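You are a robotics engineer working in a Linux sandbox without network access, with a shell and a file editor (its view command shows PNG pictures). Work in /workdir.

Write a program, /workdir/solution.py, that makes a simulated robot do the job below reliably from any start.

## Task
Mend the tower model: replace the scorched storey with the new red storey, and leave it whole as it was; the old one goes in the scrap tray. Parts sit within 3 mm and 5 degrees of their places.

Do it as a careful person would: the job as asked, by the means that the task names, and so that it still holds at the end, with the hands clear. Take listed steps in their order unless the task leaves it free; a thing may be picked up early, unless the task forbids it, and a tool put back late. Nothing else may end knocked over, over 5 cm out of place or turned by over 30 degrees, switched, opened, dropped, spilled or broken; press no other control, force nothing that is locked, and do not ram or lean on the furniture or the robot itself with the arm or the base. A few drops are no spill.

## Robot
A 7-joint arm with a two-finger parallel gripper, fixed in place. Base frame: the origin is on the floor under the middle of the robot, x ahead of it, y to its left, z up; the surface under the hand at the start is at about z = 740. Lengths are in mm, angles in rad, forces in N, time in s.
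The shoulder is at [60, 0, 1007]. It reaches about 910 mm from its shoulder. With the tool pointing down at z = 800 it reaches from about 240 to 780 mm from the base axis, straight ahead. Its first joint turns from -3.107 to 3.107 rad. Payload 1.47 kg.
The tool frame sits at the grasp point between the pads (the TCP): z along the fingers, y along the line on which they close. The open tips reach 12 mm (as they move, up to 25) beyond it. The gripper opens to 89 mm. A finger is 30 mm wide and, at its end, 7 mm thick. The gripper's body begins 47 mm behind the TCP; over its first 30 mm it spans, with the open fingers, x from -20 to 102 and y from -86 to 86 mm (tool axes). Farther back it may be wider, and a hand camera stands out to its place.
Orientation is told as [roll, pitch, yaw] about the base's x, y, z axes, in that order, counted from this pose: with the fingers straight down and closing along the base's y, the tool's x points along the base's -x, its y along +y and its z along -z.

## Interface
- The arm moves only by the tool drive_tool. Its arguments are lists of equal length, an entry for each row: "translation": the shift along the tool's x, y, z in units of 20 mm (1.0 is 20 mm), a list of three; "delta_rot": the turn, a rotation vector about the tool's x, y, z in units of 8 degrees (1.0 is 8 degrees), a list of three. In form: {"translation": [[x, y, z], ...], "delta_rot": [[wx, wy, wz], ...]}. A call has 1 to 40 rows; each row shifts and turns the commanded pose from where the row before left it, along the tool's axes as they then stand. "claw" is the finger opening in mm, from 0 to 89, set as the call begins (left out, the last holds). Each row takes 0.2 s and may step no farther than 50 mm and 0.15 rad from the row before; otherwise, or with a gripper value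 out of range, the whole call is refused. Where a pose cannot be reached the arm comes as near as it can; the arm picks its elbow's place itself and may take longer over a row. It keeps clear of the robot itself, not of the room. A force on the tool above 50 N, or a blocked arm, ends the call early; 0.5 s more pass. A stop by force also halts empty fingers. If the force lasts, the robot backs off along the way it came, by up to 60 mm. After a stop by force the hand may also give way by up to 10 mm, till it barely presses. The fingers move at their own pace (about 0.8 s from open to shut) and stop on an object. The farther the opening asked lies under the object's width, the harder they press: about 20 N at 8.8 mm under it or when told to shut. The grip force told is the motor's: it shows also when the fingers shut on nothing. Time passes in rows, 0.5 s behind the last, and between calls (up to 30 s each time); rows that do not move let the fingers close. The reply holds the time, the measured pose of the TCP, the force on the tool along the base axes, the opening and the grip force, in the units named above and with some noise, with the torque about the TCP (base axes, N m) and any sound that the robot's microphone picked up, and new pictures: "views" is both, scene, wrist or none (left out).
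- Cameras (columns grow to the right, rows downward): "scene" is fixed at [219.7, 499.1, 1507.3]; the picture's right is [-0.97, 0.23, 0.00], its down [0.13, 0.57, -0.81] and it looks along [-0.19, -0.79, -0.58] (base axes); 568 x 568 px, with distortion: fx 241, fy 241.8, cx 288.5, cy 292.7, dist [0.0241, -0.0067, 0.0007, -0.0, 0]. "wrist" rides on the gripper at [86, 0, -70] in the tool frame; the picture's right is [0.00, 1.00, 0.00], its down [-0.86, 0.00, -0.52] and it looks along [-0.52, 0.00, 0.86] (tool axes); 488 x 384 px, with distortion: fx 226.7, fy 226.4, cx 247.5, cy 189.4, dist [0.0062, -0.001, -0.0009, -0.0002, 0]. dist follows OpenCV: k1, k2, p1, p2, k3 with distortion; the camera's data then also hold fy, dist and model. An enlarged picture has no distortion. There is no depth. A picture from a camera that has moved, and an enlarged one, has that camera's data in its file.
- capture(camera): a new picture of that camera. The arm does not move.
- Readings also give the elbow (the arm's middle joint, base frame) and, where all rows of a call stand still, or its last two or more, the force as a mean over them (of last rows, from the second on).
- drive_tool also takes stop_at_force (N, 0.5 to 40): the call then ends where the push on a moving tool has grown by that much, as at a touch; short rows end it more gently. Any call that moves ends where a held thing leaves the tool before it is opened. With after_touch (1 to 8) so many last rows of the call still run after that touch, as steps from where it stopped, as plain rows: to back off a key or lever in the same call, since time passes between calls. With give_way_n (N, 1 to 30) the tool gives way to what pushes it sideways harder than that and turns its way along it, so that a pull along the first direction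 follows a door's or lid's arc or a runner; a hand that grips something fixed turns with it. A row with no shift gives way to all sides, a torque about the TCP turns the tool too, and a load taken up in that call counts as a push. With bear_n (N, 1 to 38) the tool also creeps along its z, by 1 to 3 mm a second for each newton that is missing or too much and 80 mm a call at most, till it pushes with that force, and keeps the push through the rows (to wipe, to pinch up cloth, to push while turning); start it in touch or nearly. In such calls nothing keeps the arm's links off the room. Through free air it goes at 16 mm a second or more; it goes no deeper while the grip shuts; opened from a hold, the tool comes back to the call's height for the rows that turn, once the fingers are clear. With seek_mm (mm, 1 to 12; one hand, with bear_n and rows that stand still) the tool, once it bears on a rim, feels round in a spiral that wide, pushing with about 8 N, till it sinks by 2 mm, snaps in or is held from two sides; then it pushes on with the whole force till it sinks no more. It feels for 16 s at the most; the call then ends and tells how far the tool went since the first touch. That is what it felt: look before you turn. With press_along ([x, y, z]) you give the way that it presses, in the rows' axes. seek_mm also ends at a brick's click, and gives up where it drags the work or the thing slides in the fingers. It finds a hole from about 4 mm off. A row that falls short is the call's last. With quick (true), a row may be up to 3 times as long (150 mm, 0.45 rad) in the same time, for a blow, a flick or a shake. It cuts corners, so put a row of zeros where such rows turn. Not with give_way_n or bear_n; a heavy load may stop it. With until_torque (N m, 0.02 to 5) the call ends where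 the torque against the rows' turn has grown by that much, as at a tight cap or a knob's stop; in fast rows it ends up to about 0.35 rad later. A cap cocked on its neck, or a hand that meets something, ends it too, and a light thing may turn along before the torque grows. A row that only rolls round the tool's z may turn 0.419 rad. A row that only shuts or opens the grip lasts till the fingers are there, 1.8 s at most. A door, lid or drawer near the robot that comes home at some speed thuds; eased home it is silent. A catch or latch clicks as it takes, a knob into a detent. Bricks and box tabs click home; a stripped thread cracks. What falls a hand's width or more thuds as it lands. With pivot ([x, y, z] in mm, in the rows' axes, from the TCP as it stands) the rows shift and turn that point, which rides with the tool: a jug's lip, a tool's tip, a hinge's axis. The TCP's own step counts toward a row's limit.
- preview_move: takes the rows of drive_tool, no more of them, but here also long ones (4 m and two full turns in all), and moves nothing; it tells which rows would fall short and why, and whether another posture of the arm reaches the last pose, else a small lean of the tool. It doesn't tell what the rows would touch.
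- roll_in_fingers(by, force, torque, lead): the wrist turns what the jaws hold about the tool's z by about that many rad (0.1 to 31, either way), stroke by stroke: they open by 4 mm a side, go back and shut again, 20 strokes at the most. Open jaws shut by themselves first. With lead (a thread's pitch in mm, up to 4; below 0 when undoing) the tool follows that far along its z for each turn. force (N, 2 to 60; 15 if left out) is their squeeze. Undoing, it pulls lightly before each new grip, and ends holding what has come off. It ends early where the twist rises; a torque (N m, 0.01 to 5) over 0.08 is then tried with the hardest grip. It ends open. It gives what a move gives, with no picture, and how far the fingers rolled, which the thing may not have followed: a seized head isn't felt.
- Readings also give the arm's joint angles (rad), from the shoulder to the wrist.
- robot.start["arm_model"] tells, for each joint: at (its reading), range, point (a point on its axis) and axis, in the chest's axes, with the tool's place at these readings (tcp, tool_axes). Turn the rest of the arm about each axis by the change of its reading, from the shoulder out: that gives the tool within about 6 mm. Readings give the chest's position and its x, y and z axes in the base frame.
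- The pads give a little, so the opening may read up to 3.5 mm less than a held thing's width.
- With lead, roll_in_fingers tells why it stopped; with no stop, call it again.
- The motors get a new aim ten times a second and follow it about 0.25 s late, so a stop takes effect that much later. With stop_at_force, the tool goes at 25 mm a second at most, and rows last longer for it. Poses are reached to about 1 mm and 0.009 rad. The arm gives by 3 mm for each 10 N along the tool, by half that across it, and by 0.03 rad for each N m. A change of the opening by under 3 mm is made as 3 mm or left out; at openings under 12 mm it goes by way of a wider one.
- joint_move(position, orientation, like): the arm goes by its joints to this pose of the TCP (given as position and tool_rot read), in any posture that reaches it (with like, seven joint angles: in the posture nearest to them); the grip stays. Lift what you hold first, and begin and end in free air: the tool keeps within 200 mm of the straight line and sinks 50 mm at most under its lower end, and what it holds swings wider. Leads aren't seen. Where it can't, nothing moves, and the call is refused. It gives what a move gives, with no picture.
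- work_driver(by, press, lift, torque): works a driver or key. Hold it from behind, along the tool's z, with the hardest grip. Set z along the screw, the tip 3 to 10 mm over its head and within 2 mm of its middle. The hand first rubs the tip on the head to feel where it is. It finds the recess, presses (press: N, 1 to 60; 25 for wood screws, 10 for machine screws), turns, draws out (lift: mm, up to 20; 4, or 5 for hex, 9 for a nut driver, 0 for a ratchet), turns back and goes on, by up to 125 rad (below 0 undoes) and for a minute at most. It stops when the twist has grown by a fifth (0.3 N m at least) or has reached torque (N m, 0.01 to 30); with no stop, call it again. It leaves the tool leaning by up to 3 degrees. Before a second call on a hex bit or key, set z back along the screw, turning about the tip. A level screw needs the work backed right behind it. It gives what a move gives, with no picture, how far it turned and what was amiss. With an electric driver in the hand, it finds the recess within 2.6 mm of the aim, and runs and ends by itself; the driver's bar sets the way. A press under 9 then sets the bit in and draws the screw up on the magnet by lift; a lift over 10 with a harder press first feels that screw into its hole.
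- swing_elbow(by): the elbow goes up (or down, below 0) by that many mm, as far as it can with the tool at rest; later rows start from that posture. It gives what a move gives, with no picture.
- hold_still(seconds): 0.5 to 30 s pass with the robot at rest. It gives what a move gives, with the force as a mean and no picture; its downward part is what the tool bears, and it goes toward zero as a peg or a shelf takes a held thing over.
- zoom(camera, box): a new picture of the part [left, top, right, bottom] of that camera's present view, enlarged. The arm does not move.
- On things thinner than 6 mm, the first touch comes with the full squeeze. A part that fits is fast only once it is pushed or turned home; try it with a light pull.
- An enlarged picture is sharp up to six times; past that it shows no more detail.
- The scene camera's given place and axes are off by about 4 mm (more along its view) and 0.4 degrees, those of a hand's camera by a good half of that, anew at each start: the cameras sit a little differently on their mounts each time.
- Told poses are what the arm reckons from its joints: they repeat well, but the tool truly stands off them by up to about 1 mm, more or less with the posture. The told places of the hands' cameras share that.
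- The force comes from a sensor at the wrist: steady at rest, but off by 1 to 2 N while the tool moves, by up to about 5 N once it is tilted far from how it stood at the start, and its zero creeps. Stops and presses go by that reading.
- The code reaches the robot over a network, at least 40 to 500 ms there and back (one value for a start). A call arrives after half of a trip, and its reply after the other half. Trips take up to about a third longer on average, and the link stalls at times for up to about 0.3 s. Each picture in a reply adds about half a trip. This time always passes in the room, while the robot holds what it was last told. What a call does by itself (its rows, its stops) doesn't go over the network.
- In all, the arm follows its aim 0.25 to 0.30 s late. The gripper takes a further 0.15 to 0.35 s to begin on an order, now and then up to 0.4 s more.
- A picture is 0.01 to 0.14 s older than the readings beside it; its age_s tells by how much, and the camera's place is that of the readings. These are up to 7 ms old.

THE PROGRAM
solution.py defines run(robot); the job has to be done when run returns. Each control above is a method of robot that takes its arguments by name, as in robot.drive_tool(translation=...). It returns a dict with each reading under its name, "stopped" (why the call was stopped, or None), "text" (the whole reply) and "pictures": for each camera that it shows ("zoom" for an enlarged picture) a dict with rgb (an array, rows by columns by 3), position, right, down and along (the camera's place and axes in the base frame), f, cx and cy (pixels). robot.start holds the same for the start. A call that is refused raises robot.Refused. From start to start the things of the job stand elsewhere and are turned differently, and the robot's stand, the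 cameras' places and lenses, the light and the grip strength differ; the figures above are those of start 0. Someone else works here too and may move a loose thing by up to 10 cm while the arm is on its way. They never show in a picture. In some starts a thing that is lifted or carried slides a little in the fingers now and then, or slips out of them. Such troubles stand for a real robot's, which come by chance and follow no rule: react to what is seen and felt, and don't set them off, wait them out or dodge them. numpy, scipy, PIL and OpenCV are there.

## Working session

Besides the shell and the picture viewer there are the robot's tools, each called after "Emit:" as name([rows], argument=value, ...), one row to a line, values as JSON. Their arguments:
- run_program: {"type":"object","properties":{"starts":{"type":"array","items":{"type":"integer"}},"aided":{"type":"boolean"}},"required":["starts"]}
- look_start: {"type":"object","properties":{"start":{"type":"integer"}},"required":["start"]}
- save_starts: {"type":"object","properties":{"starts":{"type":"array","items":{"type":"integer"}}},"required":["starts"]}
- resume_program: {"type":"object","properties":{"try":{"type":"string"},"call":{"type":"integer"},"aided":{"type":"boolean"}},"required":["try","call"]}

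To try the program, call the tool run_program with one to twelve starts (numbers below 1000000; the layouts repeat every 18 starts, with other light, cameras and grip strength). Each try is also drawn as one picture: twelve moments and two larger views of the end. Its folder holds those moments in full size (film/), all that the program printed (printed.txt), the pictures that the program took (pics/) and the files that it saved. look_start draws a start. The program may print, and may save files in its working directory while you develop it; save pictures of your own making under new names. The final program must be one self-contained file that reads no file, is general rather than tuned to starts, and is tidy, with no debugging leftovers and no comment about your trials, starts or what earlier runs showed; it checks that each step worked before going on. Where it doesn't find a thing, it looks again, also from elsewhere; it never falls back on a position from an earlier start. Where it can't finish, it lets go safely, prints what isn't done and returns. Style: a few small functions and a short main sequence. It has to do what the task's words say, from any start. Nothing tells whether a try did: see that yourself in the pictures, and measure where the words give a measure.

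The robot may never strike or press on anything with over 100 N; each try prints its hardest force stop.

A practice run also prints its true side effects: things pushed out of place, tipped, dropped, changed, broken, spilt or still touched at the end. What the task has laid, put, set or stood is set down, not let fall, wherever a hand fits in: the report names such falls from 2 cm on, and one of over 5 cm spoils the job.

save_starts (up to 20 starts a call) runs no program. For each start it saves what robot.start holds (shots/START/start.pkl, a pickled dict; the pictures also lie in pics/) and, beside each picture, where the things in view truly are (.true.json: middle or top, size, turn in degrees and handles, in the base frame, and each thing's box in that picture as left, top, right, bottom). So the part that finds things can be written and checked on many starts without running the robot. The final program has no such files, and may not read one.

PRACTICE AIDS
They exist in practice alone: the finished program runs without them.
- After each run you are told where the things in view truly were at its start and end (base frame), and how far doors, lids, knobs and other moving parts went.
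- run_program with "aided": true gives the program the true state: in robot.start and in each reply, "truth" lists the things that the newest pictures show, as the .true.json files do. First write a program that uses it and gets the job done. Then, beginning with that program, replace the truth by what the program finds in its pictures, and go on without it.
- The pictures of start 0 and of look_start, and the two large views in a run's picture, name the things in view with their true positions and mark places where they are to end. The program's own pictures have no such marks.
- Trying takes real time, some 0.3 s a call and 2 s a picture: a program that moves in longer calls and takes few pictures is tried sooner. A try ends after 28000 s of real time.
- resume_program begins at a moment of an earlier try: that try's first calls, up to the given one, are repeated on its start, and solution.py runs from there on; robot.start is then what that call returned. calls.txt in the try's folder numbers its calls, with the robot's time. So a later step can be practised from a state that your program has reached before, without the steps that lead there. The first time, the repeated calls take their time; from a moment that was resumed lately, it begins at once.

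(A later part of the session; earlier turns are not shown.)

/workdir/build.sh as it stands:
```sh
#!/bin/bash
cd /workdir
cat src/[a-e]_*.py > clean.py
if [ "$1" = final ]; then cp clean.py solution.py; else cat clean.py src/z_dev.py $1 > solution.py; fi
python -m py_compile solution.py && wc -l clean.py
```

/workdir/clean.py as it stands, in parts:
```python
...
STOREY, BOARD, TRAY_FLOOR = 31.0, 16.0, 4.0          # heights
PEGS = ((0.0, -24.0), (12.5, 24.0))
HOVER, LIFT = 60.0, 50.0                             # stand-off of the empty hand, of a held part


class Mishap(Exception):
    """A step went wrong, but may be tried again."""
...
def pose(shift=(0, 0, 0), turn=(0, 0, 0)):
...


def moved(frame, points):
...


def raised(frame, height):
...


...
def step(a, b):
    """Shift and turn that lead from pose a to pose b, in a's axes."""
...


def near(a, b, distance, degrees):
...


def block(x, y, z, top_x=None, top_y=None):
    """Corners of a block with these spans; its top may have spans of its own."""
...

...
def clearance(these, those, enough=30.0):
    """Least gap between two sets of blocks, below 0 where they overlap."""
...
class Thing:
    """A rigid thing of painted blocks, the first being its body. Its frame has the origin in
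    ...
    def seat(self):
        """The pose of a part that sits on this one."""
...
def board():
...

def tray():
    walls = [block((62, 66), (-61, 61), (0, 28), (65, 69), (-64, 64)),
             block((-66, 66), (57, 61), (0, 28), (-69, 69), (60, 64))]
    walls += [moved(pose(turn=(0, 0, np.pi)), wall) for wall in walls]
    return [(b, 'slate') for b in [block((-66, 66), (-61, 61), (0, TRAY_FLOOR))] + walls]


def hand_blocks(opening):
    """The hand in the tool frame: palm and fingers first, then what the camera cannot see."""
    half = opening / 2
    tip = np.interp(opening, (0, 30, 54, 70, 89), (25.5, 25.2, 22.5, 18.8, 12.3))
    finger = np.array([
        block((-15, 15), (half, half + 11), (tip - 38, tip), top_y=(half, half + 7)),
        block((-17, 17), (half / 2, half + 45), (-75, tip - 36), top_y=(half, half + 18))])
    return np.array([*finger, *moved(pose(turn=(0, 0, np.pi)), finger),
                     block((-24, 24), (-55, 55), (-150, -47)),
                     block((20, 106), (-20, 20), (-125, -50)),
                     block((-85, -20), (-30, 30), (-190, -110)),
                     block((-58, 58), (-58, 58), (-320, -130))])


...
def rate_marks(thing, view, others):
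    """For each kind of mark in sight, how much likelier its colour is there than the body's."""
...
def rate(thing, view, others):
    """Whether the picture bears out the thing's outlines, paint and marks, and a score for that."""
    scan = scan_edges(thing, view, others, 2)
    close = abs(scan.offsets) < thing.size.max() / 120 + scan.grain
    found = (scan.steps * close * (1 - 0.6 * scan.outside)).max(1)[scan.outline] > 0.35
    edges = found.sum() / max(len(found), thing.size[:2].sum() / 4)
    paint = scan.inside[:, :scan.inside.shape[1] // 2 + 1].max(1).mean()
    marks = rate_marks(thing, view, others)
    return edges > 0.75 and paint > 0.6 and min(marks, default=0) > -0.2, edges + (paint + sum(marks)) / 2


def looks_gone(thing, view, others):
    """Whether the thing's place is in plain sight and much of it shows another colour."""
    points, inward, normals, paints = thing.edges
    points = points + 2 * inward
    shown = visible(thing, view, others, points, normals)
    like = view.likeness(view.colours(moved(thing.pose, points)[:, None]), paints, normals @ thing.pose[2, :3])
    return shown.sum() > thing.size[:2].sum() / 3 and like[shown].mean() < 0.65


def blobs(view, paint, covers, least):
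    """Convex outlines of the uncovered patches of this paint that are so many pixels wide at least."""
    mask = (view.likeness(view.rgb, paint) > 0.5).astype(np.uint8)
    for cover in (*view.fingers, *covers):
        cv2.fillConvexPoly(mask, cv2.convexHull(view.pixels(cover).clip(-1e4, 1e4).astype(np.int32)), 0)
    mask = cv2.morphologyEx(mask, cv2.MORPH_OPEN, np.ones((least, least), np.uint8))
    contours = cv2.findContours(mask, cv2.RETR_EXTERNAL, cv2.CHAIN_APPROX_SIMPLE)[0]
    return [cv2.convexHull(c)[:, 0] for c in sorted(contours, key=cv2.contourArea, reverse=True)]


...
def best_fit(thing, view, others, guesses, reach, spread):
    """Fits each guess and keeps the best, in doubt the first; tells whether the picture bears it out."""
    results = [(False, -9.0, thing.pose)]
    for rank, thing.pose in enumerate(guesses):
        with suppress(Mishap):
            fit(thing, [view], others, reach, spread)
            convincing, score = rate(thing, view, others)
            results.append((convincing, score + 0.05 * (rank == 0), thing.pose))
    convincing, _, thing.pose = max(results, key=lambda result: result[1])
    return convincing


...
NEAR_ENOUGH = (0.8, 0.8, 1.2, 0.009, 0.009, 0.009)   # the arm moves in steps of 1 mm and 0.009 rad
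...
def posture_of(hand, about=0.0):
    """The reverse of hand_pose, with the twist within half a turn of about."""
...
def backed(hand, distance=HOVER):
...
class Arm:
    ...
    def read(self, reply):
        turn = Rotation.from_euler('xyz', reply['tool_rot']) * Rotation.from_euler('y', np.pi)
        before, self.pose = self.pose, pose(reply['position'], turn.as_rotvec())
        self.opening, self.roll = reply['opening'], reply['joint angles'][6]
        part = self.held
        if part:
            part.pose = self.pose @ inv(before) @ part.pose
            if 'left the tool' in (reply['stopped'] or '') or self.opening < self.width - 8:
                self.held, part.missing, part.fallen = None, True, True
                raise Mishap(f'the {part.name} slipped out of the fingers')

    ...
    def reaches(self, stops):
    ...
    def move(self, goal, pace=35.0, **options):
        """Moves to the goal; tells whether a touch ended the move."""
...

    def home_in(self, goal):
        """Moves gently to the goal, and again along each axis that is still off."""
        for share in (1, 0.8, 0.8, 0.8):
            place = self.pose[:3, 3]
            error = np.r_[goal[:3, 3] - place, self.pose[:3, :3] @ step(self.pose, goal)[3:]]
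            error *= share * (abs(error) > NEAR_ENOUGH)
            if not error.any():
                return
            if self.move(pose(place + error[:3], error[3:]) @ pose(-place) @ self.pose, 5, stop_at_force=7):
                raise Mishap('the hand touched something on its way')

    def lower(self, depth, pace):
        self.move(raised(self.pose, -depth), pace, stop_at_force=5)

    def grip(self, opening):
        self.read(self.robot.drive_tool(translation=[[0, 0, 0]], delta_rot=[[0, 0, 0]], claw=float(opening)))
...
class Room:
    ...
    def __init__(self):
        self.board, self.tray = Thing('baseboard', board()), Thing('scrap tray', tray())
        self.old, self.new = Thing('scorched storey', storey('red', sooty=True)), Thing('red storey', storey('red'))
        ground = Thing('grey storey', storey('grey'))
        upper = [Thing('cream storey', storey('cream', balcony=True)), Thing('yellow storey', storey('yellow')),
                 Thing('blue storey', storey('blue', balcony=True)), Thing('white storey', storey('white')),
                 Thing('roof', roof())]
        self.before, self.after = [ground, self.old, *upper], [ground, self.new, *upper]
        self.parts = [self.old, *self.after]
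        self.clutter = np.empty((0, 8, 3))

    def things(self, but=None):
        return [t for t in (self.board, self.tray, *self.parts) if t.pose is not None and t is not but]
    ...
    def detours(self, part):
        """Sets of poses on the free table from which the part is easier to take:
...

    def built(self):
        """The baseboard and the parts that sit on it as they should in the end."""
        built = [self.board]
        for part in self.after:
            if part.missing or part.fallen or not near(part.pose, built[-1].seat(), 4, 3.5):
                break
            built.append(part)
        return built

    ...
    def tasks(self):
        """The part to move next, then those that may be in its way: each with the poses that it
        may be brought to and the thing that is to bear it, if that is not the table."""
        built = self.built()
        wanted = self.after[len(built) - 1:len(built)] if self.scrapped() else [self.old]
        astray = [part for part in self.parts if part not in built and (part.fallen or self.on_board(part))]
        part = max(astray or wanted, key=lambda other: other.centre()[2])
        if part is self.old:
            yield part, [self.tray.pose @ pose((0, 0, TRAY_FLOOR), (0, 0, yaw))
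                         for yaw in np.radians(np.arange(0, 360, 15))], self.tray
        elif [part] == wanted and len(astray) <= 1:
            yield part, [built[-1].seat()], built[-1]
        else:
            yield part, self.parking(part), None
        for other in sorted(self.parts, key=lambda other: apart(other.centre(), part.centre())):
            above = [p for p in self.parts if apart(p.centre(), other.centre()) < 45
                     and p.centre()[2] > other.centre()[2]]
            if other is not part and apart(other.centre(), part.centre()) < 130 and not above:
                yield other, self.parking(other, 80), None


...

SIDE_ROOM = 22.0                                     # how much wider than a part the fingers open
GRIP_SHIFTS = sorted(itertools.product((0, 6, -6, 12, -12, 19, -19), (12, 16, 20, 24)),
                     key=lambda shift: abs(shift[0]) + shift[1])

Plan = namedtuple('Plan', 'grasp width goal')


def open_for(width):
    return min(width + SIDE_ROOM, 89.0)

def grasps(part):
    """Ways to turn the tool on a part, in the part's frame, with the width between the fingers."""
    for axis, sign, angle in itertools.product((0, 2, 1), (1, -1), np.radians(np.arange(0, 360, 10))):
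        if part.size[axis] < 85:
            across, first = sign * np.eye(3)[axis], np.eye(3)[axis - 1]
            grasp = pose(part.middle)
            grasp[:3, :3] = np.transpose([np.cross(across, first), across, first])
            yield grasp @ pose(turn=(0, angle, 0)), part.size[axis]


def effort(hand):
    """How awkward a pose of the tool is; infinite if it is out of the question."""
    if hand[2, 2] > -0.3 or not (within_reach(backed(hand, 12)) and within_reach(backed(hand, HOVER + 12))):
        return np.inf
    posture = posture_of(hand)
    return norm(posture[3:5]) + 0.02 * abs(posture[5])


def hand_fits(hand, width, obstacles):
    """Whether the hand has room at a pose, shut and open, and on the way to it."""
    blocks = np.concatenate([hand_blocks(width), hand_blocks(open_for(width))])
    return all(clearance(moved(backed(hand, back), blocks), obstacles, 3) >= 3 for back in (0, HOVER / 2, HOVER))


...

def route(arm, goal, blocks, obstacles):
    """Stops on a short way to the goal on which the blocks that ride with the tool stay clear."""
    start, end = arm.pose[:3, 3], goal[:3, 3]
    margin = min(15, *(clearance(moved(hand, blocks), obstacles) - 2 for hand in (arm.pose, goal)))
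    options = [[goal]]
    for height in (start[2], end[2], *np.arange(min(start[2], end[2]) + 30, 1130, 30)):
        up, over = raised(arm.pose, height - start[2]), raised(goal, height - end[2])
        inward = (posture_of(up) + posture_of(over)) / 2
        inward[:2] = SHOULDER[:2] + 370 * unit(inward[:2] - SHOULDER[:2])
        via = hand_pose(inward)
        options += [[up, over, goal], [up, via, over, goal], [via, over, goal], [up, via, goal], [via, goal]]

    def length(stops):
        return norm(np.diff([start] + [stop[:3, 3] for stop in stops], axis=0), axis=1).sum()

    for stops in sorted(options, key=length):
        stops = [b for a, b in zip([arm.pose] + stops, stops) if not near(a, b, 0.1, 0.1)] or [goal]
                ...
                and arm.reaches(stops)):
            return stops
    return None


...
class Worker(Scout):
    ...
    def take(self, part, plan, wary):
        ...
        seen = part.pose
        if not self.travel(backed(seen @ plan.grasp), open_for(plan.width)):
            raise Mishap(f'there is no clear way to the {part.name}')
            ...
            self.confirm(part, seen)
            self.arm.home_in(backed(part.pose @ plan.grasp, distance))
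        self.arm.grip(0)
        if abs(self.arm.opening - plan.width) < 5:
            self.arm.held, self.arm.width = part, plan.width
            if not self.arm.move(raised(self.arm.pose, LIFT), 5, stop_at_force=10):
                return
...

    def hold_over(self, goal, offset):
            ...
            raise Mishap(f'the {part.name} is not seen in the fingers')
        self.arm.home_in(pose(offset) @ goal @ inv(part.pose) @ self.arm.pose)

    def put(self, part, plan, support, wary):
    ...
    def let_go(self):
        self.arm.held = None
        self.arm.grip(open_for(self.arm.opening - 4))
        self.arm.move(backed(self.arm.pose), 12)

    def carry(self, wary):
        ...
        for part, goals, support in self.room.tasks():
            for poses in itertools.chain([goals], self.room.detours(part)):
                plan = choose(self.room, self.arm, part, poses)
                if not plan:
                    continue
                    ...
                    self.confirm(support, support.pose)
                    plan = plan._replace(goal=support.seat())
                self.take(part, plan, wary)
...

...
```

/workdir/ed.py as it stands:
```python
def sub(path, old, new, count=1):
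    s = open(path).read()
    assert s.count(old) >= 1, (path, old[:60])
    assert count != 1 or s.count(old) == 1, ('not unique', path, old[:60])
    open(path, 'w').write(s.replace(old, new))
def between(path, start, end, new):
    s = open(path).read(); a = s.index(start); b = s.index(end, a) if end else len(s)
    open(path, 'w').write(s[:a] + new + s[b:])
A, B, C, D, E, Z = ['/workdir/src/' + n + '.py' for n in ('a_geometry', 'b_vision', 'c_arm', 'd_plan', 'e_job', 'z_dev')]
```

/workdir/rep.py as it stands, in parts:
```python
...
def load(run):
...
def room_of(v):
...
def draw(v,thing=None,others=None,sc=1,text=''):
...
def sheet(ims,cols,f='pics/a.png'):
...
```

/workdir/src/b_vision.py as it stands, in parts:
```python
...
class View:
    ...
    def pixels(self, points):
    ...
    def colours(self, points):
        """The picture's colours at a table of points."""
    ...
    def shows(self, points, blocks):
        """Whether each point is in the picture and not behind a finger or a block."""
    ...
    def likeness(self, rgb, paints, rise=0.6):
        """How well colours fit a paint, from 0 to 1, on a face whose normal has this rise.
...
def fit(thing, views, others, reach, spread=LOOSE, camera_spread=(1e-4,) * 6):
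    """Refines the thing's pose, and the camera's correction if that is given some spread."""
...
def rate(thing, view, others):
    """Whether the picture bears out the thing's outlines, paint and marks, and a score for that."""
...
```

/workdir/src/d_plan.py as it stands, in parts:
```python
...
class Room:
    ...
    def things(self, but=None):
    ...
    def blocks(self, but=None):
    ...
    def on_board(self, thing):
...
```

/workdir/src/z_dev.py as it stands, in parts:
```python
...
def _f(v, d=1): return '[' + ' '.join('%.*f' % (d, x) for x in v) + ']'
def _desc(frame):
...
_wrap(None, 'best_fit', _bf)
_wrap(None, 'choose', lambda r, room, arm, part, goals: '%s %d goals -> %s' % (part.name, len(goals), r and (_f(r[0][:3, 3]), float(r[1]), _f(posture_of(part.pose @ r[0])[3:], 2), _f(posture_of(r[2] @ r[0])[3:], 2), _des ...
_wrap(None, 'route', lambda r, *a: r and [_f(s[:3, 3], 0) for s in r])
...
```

View /workdir/pics/a.png

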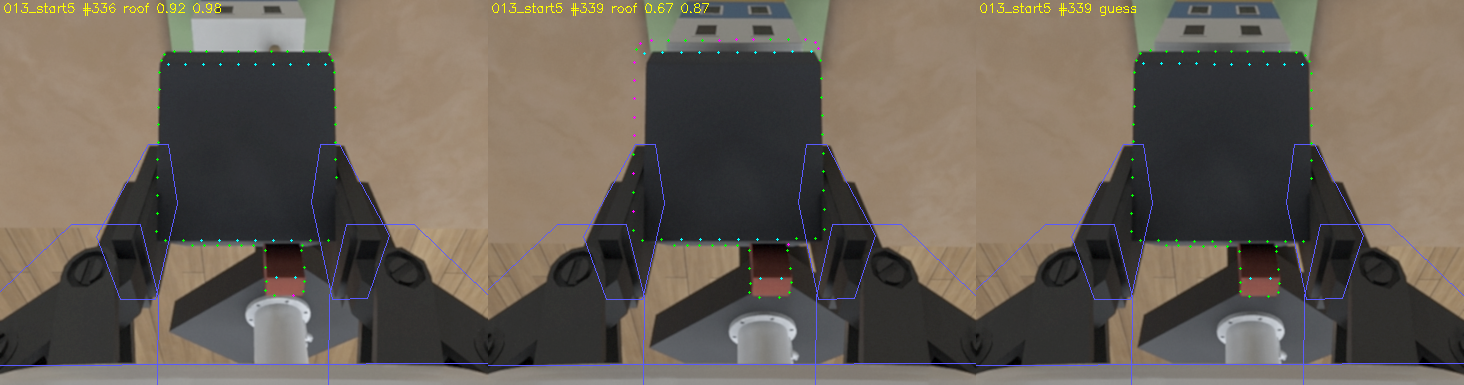

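```bash
cd /workdir && ls runs/013_start0 runs | head -60; cat runs/013_start0/printed.txt; grep -h "=====" runs/013_start0/log.txt runs/013_start5/log.txt | cut -c1-170 | tail -20; cat ev.py
```

```text
runs:
002_start2
003_start2
004_start0
005_start0
005_start1
005_start2
005_start3
005_start4
005_start5
006_start10
006_start11
006_start12
006_start13
006_start14
006_start15
006_start16
006_start17
006_start6
006_start7
006_start8
006_start9
007_start10
007_start5
008_start10
009_start2
010_start2
011_start0
011_start1
011_start3
011_start4
011_start5
011_start6
012_start0
012_start1
012_start10
012_start11
012_start15
012_start8
013_start0
013_start11
013_start15
013_start5
013_start6
013_start8

runs/013_start0:
calls.txt
film
film.png
log.txt
pics
printed.txt
solution.py
views.pkl
the roof is not where it was seen; trying again
the roof is not where it should be; trying again
The tower is mended.
t=447 calls=371 cpu=14
 183.2 #152 put =========== cream storey [269.8 -119.5 1.1] yaw 0.2 tilt 0.2 off [-0.2 0.5 1.1 -0.0 0.2 0.2] (0.3s)
 214.8 #177 put =========== scorched storey [329.0 55.7 5.5] yaw -60.3 tilt 0.4 off [-0.4 0.7 -0.1 -0.2 0.4 -0.3] (0.3s)
 265.0 #214 put =========== red storey [1.2 -0.3 47.3] yaw 0.3 tilt 0.3 off [0.1 0.1 0.0 -0.2 0.1 0.4] (0.3s)
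 294.6 #240 put =========== cream storey [0.5 0.5 78.9] yaw 0.5 tilt 0.1 off [-0.5 0.7 0.5 0.1 0.2 0.1] (0.3s)
 326.9 #269 put =========== yellow storey [0.5 0.8 109.3] yaw 0.5 tilt 0.0 off [0.1 0.1 -0.5 0.1 0.1 -0.0] (0.3s)
 359.5 #298 put =========== blue storey [1.0 1.0 140.1] yaw 0.6 tilt 0.1 off [0.6 0.6 -0.2 -0.0 0.1 0.1] (0.3s)
 390.7 #326 put =========== white storey [1.5 1.3 171.9] yaw 0.8 tilt 0.2 off [0.4 0.2 0.6 0.2 0.1 0.2] (0.3s)
 443.8 #369 put =========== roof [1.6 1.5 201.5] yaw 1.0 tilt 0.3 off [0.3 0.1 -1.4 -0.2 0.1 0.2] (0.3s)
  64.1 #44 put =========== roof [164.9 -60.3 0.4] yaw 0.0 tilt 0.2 off [-0.1 -0.3 0.4 -0.2 0.0 0.0] (0.3s)
 100.0 #71 put =========== white storey [-180.2 -0.3 1.2] yaw 0.1 tilt 0.1 off [-0.2 -0.3 1.2 -0.1 0.1 0.1] (0.3s)
 133.2 #96 put =========== blue storey [0.5 -179.5 1.1] yaw 0.3 tilt 0.3 off [0.5 0.5 1.1 -0.3 0.1 0.3] (0.2s)
 167.2 #122 put =========== yellow storey [105.9 -195.4 1.2] yaw 0.2 tilt 0.3 off [0.9 -0.4 1.2 -0.3 -0.0 0.2] (0.3s)
 203.1 #148 put =========== cream storey [-284.5 -134.8 0.8] yaw 0.0 tilt 0.1 off [0.5 0.2 0.8 -0.1 0.1 0.0] (0.3s)
 239.1 #172 put =========== scorched storey [328.1 54.4 6.0] yaw -179.7 tilt 0.1 off [0.8 0.5 0.6 -0.0 -0.2 0.3] (0.2s)
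 281.4 #199 put =========== red storey [0.1 -0.1 47.6] yaw 0.1 tilt 0.4 off [-0.1 0.2 -0.5 -0.3 0.1 0.0] (0.3s)
 314.6 #225 put =========== cream storey [-0.4 -0.0 79.3] yaw 0.1 tilt 0.1 off [-0.4 -0.1 0.7 -0.0 0.0 0.0] (0.3s)
 351.9 #253 put =========== yellow storey [-1.1 0.9 109.7] yaw 0.1 tilt 0.3 off [-0.4 0.7 -0.7 -0.2 0.2 -0.0] (0.3s)
 387.5 #281 put =========== blue storey [-1.6 0.6 141.0] yaw 0.2 tilt 0.1 off [-0.5 -0.3 0.1 -0.1 0.1 0.1] (0.3s)
 428.8 #313 put =========== white storey [-2.0 1.4 172.2] yaw 0.3 tilt 0.1 off [-0.4 0.7 0.5 0.1 0.1 0.1] (0.3s)
 517.1 #377 put =========== roof [-2.2 1.0 201.7] yaw 0.2 tilt 0.3 off [-0.1 -0.3 -1.5 -0.3 0.0 -0.1] (0.3s)
"""Offline check of the ratings: right poses against fits from wrong guesses."""
from rep import *
from collections import defaultdict
from numpy.linalg import inv,norm
NAMES={'roof':'model roof'}
def true_pose(v,t):
    T=v.rec['truth'].get(NAMES.get(t.name,t.name))
    if not T or T.get('tilt',9)>1: return None
    lo,hi=t.solids.reshape(-1,3).min(0),t.solids.reshape(-1,3).max(0)
    return S.pose(np.array(T['centre'])+(0,0,.5*('storey' in t.name)),(0,0,np.radians(T['yaw'])))@S.pose(-(lo+hi)/2)
def cases(args,per=6):
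    for run in sum([sorted(glob.glob(f'runs/{a}_start*')) for a in args],[]):
        got=defaultdict(list)
        for v in load(run):
            if not v.rec['fits']: continue
            name,pose=v.rec['fits'][0][:2]
            if name in('tower','scrap tray') or pose is None: continue
            room=room_of(v); t=thing_of(room,name); tp=true_pose(v,t)
            if tp is None or norm(S.moved(pose,t.middle)-S.moved(tp,t.middle))>8: continue
            got[name].append((v,t,room.blocks(t),tp))
        for L in got.values():
            L=L[:16]
            yield from L[::max(1,len(L)//per)][:per+1]
def parts(t,v,o):
    sc=S.scan_edges(t,v,o,2); close=abs(sc.offsets)<t.size.max()/120+sc.grain
    return (sc.steps*close*(1-.6*sc.outside)).max(1)[sc.outline]
if __name__=='__main__':
    rng=np.random.default_rng(0); R=defaultdict(lambda:defaultdict(list)); bad=[]
    for v,t,o,tp in cases(sys.argv[1:],3):
        try:
            t.pose=tp; S.fit(t,[v],o,10); base=t.pose; ok,score=S.rate(t,v,o); r=R[t.name]
            r['ok'].append(ok); r['err'].append(S.step(tp,base)); r['steps'].append((parts(t,v,o)>.35).mean())
            if not ok: bad.append(('miss',v.run,v.n,t.name))
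            for k in range(4):
                g=base@S.pose(t.middle+rng.normal(0,5,3),(rng.choice([-.5,-.25,.25,.5]),*rng.normal(0,.05,2)))@S.pose(-t.middle)
                t.pose=g; S.fit(t,[v],o,10); ok2,s2=S.rate(t,v,o); right=S.near(t.pose,base,2.5,2.5)
                r['conv'].append(right)
                if not right:
                    r['false'].append(ok2); r['beats'].append(s2>score)
                    if ok2 and s2>score-.15: bad.append(('false',v.run,v.n,t.name,S.step(base,t.pose).round(2).tolist(),round(s2,2),round(score,2)))
        except S.Mishap: continue
    np.set_printoptions(precision=2,suppress=True,linewidth=200)
    for n,r in sorted(R.items()):
        print(n,'ok %d/%d'%(sum(r['ok']),len(r['ok'])),'sd',(np.array(r['err'])*[1,1,1,57,57,57]).std(0),'p10 step',np.percentile(r['steps'],[0,20,50]),'conv %.2f'%np.mean(r['conv']),'false %d beats %d of %d'%(sum(r['false']),sum(r['beats']),len(r['false'])))
    for b in bad[:8]: print(b)
```

```bash
cd /workdir && cat > /tmp/gone.py <<'E'
import sys; sys.path.insert(0,'/workdir')
from rep import *
from collections import defaultdict
rng=np.random.default_rng(0)
def stat(thing,view,others,shrink):
    pts=S.moved(thing.pose, thing.middle+shrink*(thing.edges[0][thing.edges[3]==thing.paint]-thing.middle))
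    shown=view.shows(pts,others)
    rgb=view.colours(pts[None]); like=np.maximum(view.likeness(rgb,thing.paint),view.likeness(rgb,'hole'))[0]
    return shown.mean(), like[shown].mean() if shown.any() else 1
R=defaultdict(list)
for run in sorted(glob.glob('runs/013_start*')):
    for v in load(run):
        if v.f>260 or v.n<25: continue
        room=room_of(v)
        if room.board.pose is None: continue
        for t in room.things():
            if t is room.board or room.on_board(t) or t.pose[2,3]>750: continue
            p=t.pose; o=room.blocks(t)
            for sh in (.6,.75):
                s=stat(t,v,o,sh)
                if s[0]>.3: R[t.name,sh,0].append(s[1]); 
                if s[0]>.3 and s[1]<.75 and sh==.75: print(run,v.n,t.name,np.round(s,2))
                for d in (25,50,90):
                    a=rng.uniform(0,6.3); t.pose=S.pose((d*np.cos(a),d*np.sin(a),0))@p; s=stat(t,v,o,sh); t.pose=p
                    if s[0]>.3: R[t.name,sh,d].append(s[1])
for k in sorted(R): print(k,len(R[k]),np.percentile(R[k],[0,10,50,90,100]).round(2))
E
python /tmp/gone.py
```

```text
runs/013_start0 156 yellow storey [0.38 0.64]
runs/013_start0 334 roof [1.   0.12]
runs/013_start0 337 roof [1. 0.]
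runs/013_start11 352 roof [1.   0.11]
runs/013_start11 355 roof [1.  0.1]
runs/013_start11 422 scrap tray [0.75 0.35]
runs/013_start8 127 white storey [0.35 0.7 ]
runs/013_start8 140 white storey [1.   0.72]
runs/013_start8 164 yellow storey [0.41 0.73]
runs/013_start8 164 white storey [1.   0.74]
('blue storey', 0.6, 0) 37 [0.79 0.86 0.93 0.99 1.  ]
('blue storey', 0.6, 25) 36 [0.46 0.52 0.72 0.9  0.97]
('blue storey', 0.6, 50) 28 [0.   0.25 0.35 0.58 0.67]
('blue storey', 0.6, 90) 36 [0.   0.   0.   0.06 0.11]
('blue storey', 0.75, 0) 37 [0.81 0.88 0.94 0.98 1.  ]
('blue storey', 0.75, 25) 35 [0.38 0.47 0.62 0.79 0.92]
('blue storey', 0.75, 50) 39 [0.   0.04 0.34 0.6  0.82]
('blue storey', 0.75, 90) 44 [0.   0.   0.   0.16 0.41]
('cream storey', 0.6, 0) 15 [0.77 0.78 0.92 0.95 0.96]
('cream storey', 0.6, 25) 14 [0.56 0.58 0.71 0.87 0.89]
('cream storey', 0.6, 50) 16 [0.   0.14 0.37 0.42 0.55]
('cream storey', 0.6, 90) 14 [0.   0.   0.   0.11 0.54]
('cream storey', 0.75, 0) 15 [0.77 0.79 0.94 0.98 0.98]
('cream storey', 0.75, 25) 16 [0.18 0.41 0.58 0.84 0.86]
('cream storey', 0.75, 50) 14 [0.09 0.32 0.41 0.59 0.76]
('cream storey', 0.75, 90) 15 [0.   0.   0.01 0.09 0.27]
('red storey', 0.6, 0) 45 [0.8  0.86 0.92 0.98 1.  ]
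('red storey', 0.6, 25) 39 [0.43 0.54 0.72 0.88 0.94]
('red storey', 0.6, 50) 41 [0.   0.15 0.33 0.51 0.81]
('red storey', 0.6, 90) 38 [0.   0.   0.   0.09 0.47]
('red storey', 0.75, 0) 45 [0.79 0.84 0.89 0.97 1.  ]
('red storey', 0.75, 25) 44 [0.05 0.48 0.65 0.74 0.9 ]
('red storey', 0.75, 50) 41 [0.   0.23 0.4  0.58 0.79]
('red storey', 0.75, 90) 41 [0.   0.   0.   0.09 0.69]
('roof', 0.6, 0) 77 [0.   0.95 1.   1.   1.  ]
('roof', 0.6, 25) 81 [0.   0.5  0.66 0.84 1.  ]
('roof', 0.6, 50) 82 [0.   0.17 0.29 0.47 0.99]
('roof', 0.6, 90) 84 [0.   0.   0.   0.02 1.  ]
('roof', 0.75, 0) 77 [0.   0.94 0.98 1.   1.  ]
('roof', 0.75, 25) 80 [0.03 0.4  0.59 0.73 0.79]
('roof', 0.75, 50) 83 [0.   0.15 0.32 0.43 0.92]
('roof', 0.75, 90) 80 [0.   0.   0.   0.08 1.  ]
('scorched storey', 0.6, 0) 3 [0.94 0.94 0.95 0.96 0.97]
('scorched storey', 0.6, 25) 5 [0.92 0.94 0.98 1.   1.  ]
('scorched storey', 0.6, 50) 4 [0.04 0.17 0.69 0.92 0.94]
('scorched storey', 0.6, 90) 10 [0.   0.   0.39 0.46 0.5 ]
('scorched storey', 0.75, 0) 5 [0.87 0.9  0.97 0.97 0.98]
('scorched storey', 0.75, 25) 5 [0.67 0.69 0.96 0.98 0.99]
('scorched storey', 0.75, 50) 7 [0.17 0.31 0.51 0.84 0.87]
('scorched storey', 0.75, 90) 13 [0.   0.   0.1  0.33 0.38]
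('scrap tray', 0.6, 0) 13 [0.4  0.92 0.99 1.   1.  ]
('scrap tray', 0.6, 25) 16 [0.39 0.95 1.   1.   1.  ]
('scrap tray', 0.6, 50) 30 [0.12 0.31 0.47 0.61 0.68]
('scrap tray', 0.6, 90) 32 [0.   0.1  0.26 0.36 0.57]
('scrap tray', 0.75, 0) 18 [0.35 0.94 1.   1.   1.  ]
('scrap tray', 0.75, 25) 25 [0.45 0.6  0.83 0.99 1.  ]
('scrap tray', 0.75, 50) 25 [0.05 0.2  0.36 0.6  0.66]
('scrap tray', 0.75, 90) 30 [0.   0.01 0.18 0.29 0.43]
('white storey', 0.6, 0) 52 [0.61 0.79 0.93 0.98 1.  ]
('white storey', 0.6, 25) 56 [0.25 0.51 0.78 0.93 1.  ]
('white storey', 0.6, 50) 54 [0.06 0.2  0.33 0.59 0.71]
('white storey', 0.6, 90) 52 [0.   0.   0.   0.12 0.2 ]
('white storey', 0.75, 0) 52 [0.7  0.82 0.93 0.98 0.99]
('white storey', 0.75, 25) 57 [0.01 0.44 0.64 0.85 0.93]
('white storey', 0.75, 50) 59 [0.   0.15 0.35 0.58 0.91]
('white storey', 0.75, 90) 49 [0.   0.   0.   0.15 0.28]
('yellow storey', 0.6, 0) 26 [0.81 0.87 0.95 0.97 1.  ]
('yellow storey', 0.6, 25) 23 [0.31 0.45 0.79 0.95 1.  ]
('yellow storey', 0.6, 50) 20 [0.   0.02 0.33 0.6  0.62]
('yellow storey', 0.6, 90) 24 [0.   0.   0.   0.14 0.25]
('yellow storey', 0.75, 0) 26 [0.64 0.76 0.89 0.98 0.99]
('yellow storey', 0.75, 25) 21 [0.25 0.41 0.61 0.8  0.83]
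('yellow storey', 0.75, 50) 25 [0.02 0.11 0.35 0.54 0.64]
('yellow storey', 0.75, 90) 29 [0.   0.   0.03 0.16 0.34]
```

```bash
cd /workdir && python - <<'E'
import rep, clean as S, numpy as np
L=rep.load('runs/013_start11')
for v in L:
    if v.n in (365,400,410,422,439) : print(v.n, v.rec['truth'].get('scrap tray'))
V={v.n:v for v in L}
ims=[]
for n in (365,367,400):
    v=V[n]; room=rep.room_of(v); t=room.tray; t.pose=S.pose((375,-629,740),(0,0,np.radians(-135)))
    im=rep.draw(v,sc=2)
    import cv2
    for b in t.blocks():
        P=((v.pixels(b)+.5)*2-.5).round().astype(int).clip(-5000,5000)
        for f in S.FACES: cv2.polylines(im,[P[f].astype(np.int32)],True,(0,255,0),1)
    ims.append(im[:,500:])
rep.sheet(ims,3)
E
```

```text
365 {'name': 'scrap tray', 'top': [375.0, -629.0, 744.0], 'size': [140.0, 130.0, 28.0], 'yaw': -135.0, 'centre': [375.0, -629.0, 754.0], 'tilt': 0, 'foot_top_z': [740.0, 768.0]}
400 {'name': 'scrap tray', 'top': [376.0, -632.0, 744.0], 'size': [140.0, 130.0, 28.0], 'yaw': -136.0, 'centre': [376.0, -632.0, 754.0], 'tilt': 0, 'foot_top_z': [740.0, 768.0]}
410 {'name': 'scrap tray', 'top': [403.0, -628.0, 744.0], 'size': [140.0, 130.0, 28.0], 'yaw': -119.0, 'centre': [403.0, -628.0, 754.0], 'tilt': 0, 'foot_top_z': [740.0, 768.0]}
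422 {'name': 'scrap tray', 'top': [403.0, -628.0, 744.0], 'size': [132.0, 122.0], 'yaw': -119.0, 'centre': [403.0, -628.0, 754.0], 'tilt': 0, 'foot_top_z': [740.0, 768.0]}
```

View /workdir/pics/a.png

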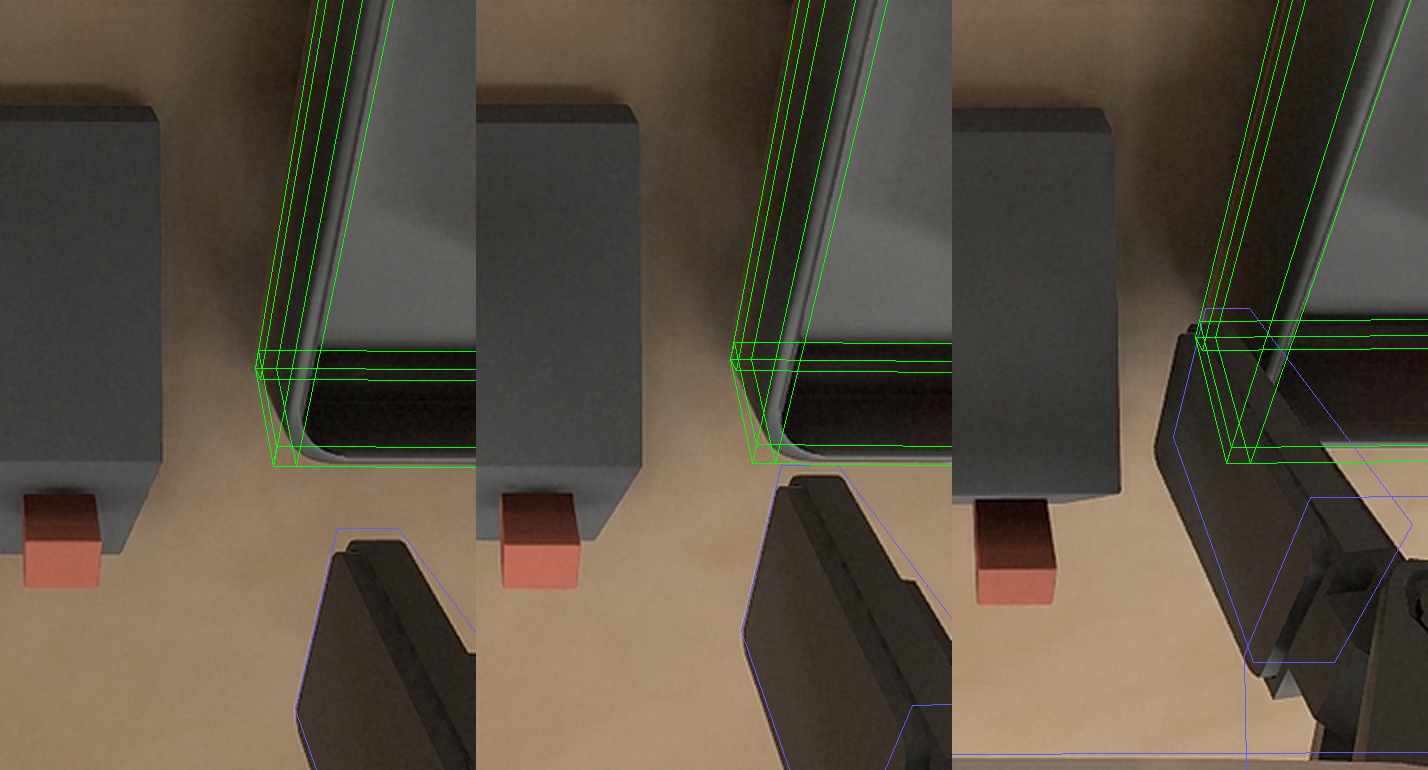

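```bash
cd /workdir && cat > /tmp/tray.py <<'E'
import sys; sys.path.insert(0,'/workdir')
from rep import *
import itertools
cases=[]
for run in sorted(glob.glob('runs/01[23]_start*')):
    L=load(run); T=[v.rec['truth'].get('scrap tray') for v in L if v.rec['truth'].get('scrap tray')]
    if not T: continue
    for v in L:
        if v.rec['fits'] and v.rec['fits'][-1][0]=='scrap tray' and v.rec['fits'][-1][2][0]>.75:
            t=v.rec['truth'].get('scrap tray') or T[0]
            cases.append((v,S.pose((*t['top'][:2],740),(0,0,np.radians(t['yaw'])))))
print(len(cases))
def tray(b,t,w,h=28):
    walls=[S.block((b-w,b),(-b+5,b-5),(0,h),(t-w,t),(-t+5,t-5)),S.block((-b,b),(b-5-w,b-5),(0,h),(-t,t),(t-5-w,t-5))]
    walls+=[S.moved(S.pose(turn=(0,0,np.pi)),x) for x in walls]
    return [(x,'slate') for x in [S.block((-b,b),(-b+5,b-5),(0,4))]+walls]
for b,t,w,h in [(66,69,4,28),(66,66,3,28),(67,67,3,28),(68,68,3,28),(66,68,3,28),(65,67,3,28),(68,68,2,28),(70,70,4,28),(67,68,2,28),(66,68,2,28),(66,69,2,28),(66,70,2,28),(65,70,2,28),(66,68,2,26)]:
    th=S.Thing('scrap tray',tray(b,t,w,h)); E=[];Q=[]
    for v,tp in cases:
        room=room_of(v); o=room.blocks(room.tray); th.pose=tp; S.fit(th,[v],o,6,S.UPRIGHT); E.append(np.linalg.norm(S.step(tp,th.pose)[:2])); Q.append(S.rate(th,v,o)[1])
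    print(b,t,w,h,np.percentile(E,[50,90,100]).round(1),np.percentile(Q,[0,10,50]).round(2))
E
python /tmp/tray.py
```

```text
29
66 69 4 28 [2.1 3.4 3.6] [1.22 1.25 1.32]
66 66 3 28 [1.5 2.6 2.8] [1.1  1.16 1.33]
67 67 3 28 [1.3 2.5 3.5] [1.3  1.37 1.42]
68 68 3 28 [2.3 3.2 4.2] [1.31 1.34 1.38]
66 68 3 28 [1.7 3.  3.4] [1.23 1.27 1.31]
65 67 3 28 [2.1 3.4 5. ] [1.19 1.25 1.29]
68 68 2 28 [2.4 3.  3.9] [1.26 1.33 1.38]
70 70 4 28 [3.2 4.2 6.1] [0.87 1.02 1.08]
67 68 2 28 [1.9 2.9 3.4] [1.24 1.34 1.4 ]
66 68 2 28 [1.5 2.7 3.5] [1.23 1.24 1.36]
66 69 2 28 [1.4 2.2 3.9] [1.22 1.34 1.36]
66 70 2 28 [1.5 2.1 4.1] [1.21 1.26 1.32]
65 70 2 28 [1.5 2.2 3.8] [1.09 1.21 1.32]
66 68 2 26 [2.1 3.8 4.7] [1.06 1.13 1.23]
```

```bash
cd /workdir && cp -r src src_v2 && python - <<'E'
from ed import *
# tray
between(A,"def tray():","def hand_blocks",'''def tray():
    walls = [block((64, 67), (-62, 62), (0, 28)), block((-67, 67), (59, 62), (0, 28))]
    walls += [moved(pose(turn=(0, 0, np.pi)), wall) for wall in walls]
    return [(b, 'slate') for b in [block((-67, 67), (-62, 62), (0, TRAY_FLOOR))] + walls]


''')
sub(A,"PEGS = ((0.0, -24.0), (12.5, 24.0))\n","PEGS = ((0.0, -24.0), (12.5, 24.0))\nPEG_PLAY = np.array([0.6, 0.6, 0, 0, 0, 0.008])      # shifts and turns that the pegs allow for\n")
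# vision
sub(B,"""    marks = rate_marks(thing, view, others)
    return edges > 0.75 and paint > 0.6 and min(marks, default=0) > -0.2, edges + (paint + sum(marks)) / 2
""","""    marks = sorted(rate_marks(thing, view, others)) or [0]
    return edges > 0.75 and paint > 0.6 and marks[len(marks) // 4] > -0.2, edges + (paint + sum(marks)) / 2
""")
between(B,"def looks_gone","def blobs",'''def looks_gone(thing, view, others):
    """Whether the thing's place is in sight and much of it shows another colour."""
    rims = thing.edges[0][thing.edges[3] == thing.paint]
    points = moved(thing.pose, 0.75 * rims + 0.25 * thing.middle)
    shown, rgb = view.shows(points, others), view.colours(points[None])
    like = np.maximum(view.likeness(rgb, thing.paint), view.likeness(rgb, 'hole'))[0]
    return shown.mean() > 0.4 and like[shown].mean() < 0.6


''')
sub(B,"""    for rank, thing.pose in enumerate(guesses):
        with suppress(Mishap):
            fit(thing, [view], others, reach, spread)
            convincing, score = rate(thing, view, others)
            results.append((convincing, score + 0.05 * (rank == 0), thing.pose))
""","""    for rank, (thing.pose, span) in enumerate([(guess, reach) for guess in guesses] + [(guesses[0], 3)]):
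        with suppress(Mishap):
            fit(thing, [view], others, span, spread)
            convincing, score = rate(thing, view, others)
            results.append((convincing, score + 0.05 * (rank % len(guesses) == 0), thing.pose))
""")
# arm
sub(C,"        self.opening, self.roll = reply['opening'], reply['joint angles'][6]\n","        self.opening, self.roll = reply['opening'], reply['joint angles'][6]\n        self.force = np.array(reply['wrist_force'])\n")
between(C,"    def home_in","    def lower",'''    def home_in(self, goal):
        """Moves gently to the goal, and again along each axis that is still off; tells whether the way was free."""
        force = self.force
        for share in (1, 0.8, 0.8, 0.8):
            place = self.pose[:3, 3]
            error = np.r_[goal[:3, 3] - place, self.pose[:3, :3] @ step(self.pose, goal)[3:]]
            error *= share * (abs(error) > NEAR_ENOUGH)
            if not error.any():
                break
            aim = pose(place + error[:3], error[3:]) @ pose(-place) @ self.pose
            if self.move(aim, 5, stop_at_force=6) or norm(self.force - force) > 3.5:
                return False
        return True

''')
# room
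sub(D,"        self.clutter = np.empty((0, 8, 3))\n","        self.clutter = np.empty((0, 8, 3))\n        self.blocked = []                            # poses that the hand could not get to\n")
sub(D,'''    def built(self):''','''    def seat_on(self, support):
        """The pose for a part on the support, as near to the tower's axis as the pegs allow."""
        change = np.clip(step(support.seat(), self.after[0].seat()), -PEG_PLAY, PEG_PLAY)
        return support.seat() @ pose(change[:3], change[3:])

    def built(self):''')
sub(D,"np.radians(np.arange(0, 360, 15))], self.tray","np.radians(np.arange(0, 360, 30))], self.tray")
between(D,"SIDE_ROOM =","def grasps",'''GRIP_SHIFTS = sorted(itertools.product((0, 6, -6, 12, -12, 19, -19), (12, 16, 20, 24)),
                     key=lambda shift: abs(shift[0]) + shift[1])

Plan = namedtuple('Plan', 'grasp width opening goal')


''')
sub(D,"    return norm(posture[3:5]) + 0.02 * abs(posture[5])\n","    return norm(posture[3:5]) + 0.025 * posture[5] ** 2\n")
between(D,"def hand_fits","def route",'''def squared_up(part, hand):
    """The part's pose once the fingers have shut on it: midway between them and flat against them."""
    local = inv(hand) @ part.pose
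    across = local[:3, np.argmax(abs(local[1, :3]))]
    middle = moved(local, part.middle)
    return hand @ pose(middle * (1, 0, 1), np.cross(across, (0, np.sign(across[1]), 0))) @ pose(-middle) @ local


def choose(room, arm, part, goals, leeway):
    """The least awkward grasp that takes the part to one of the goals, with so much leeway round the hand."""
    obstacles = room.obstacles(part)
    ways = [Plan(turned, width, min(width + 6 + 2.5 * leeway, 89.0), None)
            for turned, width in grasps(part) if effort(part.pose @ turned) < np.inf]

    @cache
    def bulk(width, opening):
        blocks = np.concatenate([hand_blocks(width), hand_blocks(opening)])
        return blocks + np.sign(blocks - blocks.mean(1, keepdims=True)) * (leeway, leeway, 0)

    def fits(plan, frame):
        hand, blocks = frame @ plan.grasp, bulk(plan.width, plan.opening)
        return (all(clearance(moved(backed(hand, back), blocks), obstacles, 3) >= 3 for back in (0, HOVER / 2, HOVER))
                and not any(near(hand, other, 10, 15) for other in room.blocked))

    @cache
    def holds(index):
        way = ways[index]
        shifted = [way._replace(grasp=way.grasp @ pose((shift, 0, -back))) for shift, back in GRIP_SHIFTS]
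        return [plan for plan in shifted
                if clearance(moved(plan.grasp, hand_blocks(way.width + 4)), part.solids) > 1.5 and fits(plan, part.pose)]

    options = sorted((effort(part.pose @ way.grasp) + effort(goal @ way.grasp) + 0.01 * rank + 0.3 * (way.width != 54),
                      index, rank) for index, way in enumerate(ways) for rank, goal in enumerate(goals))
    plans = (next((plan._replace(goal=goals[rank]) for plan in holds(index) if fits(plan, goals[rank])), None)
             for cost, index, rank in options if cost < np.inf)
    for plan in itertools.islice(filter(None, plans), 40):
        take, leave = part.pose @ plan.grasp, plan.goal @ plan.grasp
        if arm.reaches([backed(take), take, raised(take, LIFT), raised(leave, LIFT), leave, backed(leave)]):
            return plan
    return None


''')
# job
sub(E,"open_for(plan.width)","plan.opening",0)
sub(E,"""            self.arm.home_in(backed(part.pose @ plan.grasp, distance))
        self.arm.grip(0)
        if abs(self.arm.opening - plan.width) < 5:
            self.arm.held, self.arm.width = part, plan.width
""","""            if not self.arm.home_in(backed(part.pose @ plan.grasp, distance)):
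                self.room.blocked.append(part.pose @ plan.grasp)
                raise Mishap(f'the hand touched something on its way to the {part.name}')
        self.arm.grip(0)
        if abs(self.arm.opening - plan.width) < 5:
            self.arm.held, self.arm.width, part.pose = part, plan.width, squared_up(part, self.arm.pose)
""")
sub(E,"""        self.arm.home_in(pose(offset) @ goal @ inv(part.pose) @ self.arm.pose)
""","""        if not self.arm.home_in(pose(offset) @ goal @ inv(part.pose) @ self.arm.pose):
            self.room.blocked.append(goal @ inv(part.pose) @ self.arm.pose)
            raise Mishap(f'something is in the way of the {part.name}')
""")
sub(E,"self.arm.grip(open_for(self.arm.opening - 4))","self.arm.grip(min(self.arm.opening + 11, 89))")
sub(E,"""            for poses in itertools.chain([goals], self.room.detours(part)):
                plan = choose(self.room, self.arm, part, poses)
""","""            for poses, leeway in ((p, w) for p in itertools.chain([goals], self.room.detours(part)) for w in (5, 2)):
                plan = choose(self.room, self.arm, part, poses, leeway)
""")
sub(E,"plan._replace(goal=support.seat())","plan._replace(goal=self.room.seat_on(support))")
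sub(Z,"lambda r, room, arm, part, goals: '%s %d goals -> %s' % (part.name, len(goals), r and (_f(r[0][:3, 3]), float(r[1]), _f(posture_of(part.pose @ r[0])[3:], 2), _f(posture_of(r[2] @ r[0])[3:], 2), _desc(inv(room.board.pose) @ r[2]))))","lambda r, room, arm, part, goals, lee: '%s %d goals lee %d -> %s' % (part.name, len(goals), lee, r and (_f(r[0][:3, 3]), float(r[1]), _f(posture_of(part.pose @ r[0])[3:], 2), _f(posture_of(r.goal @ r[0])[3:], 2), _desc(inv(room.board.pose) @ r.goal))))")
E
./build.sh; grep -n open_for clean.py
```

```text
1091 clean.py
```

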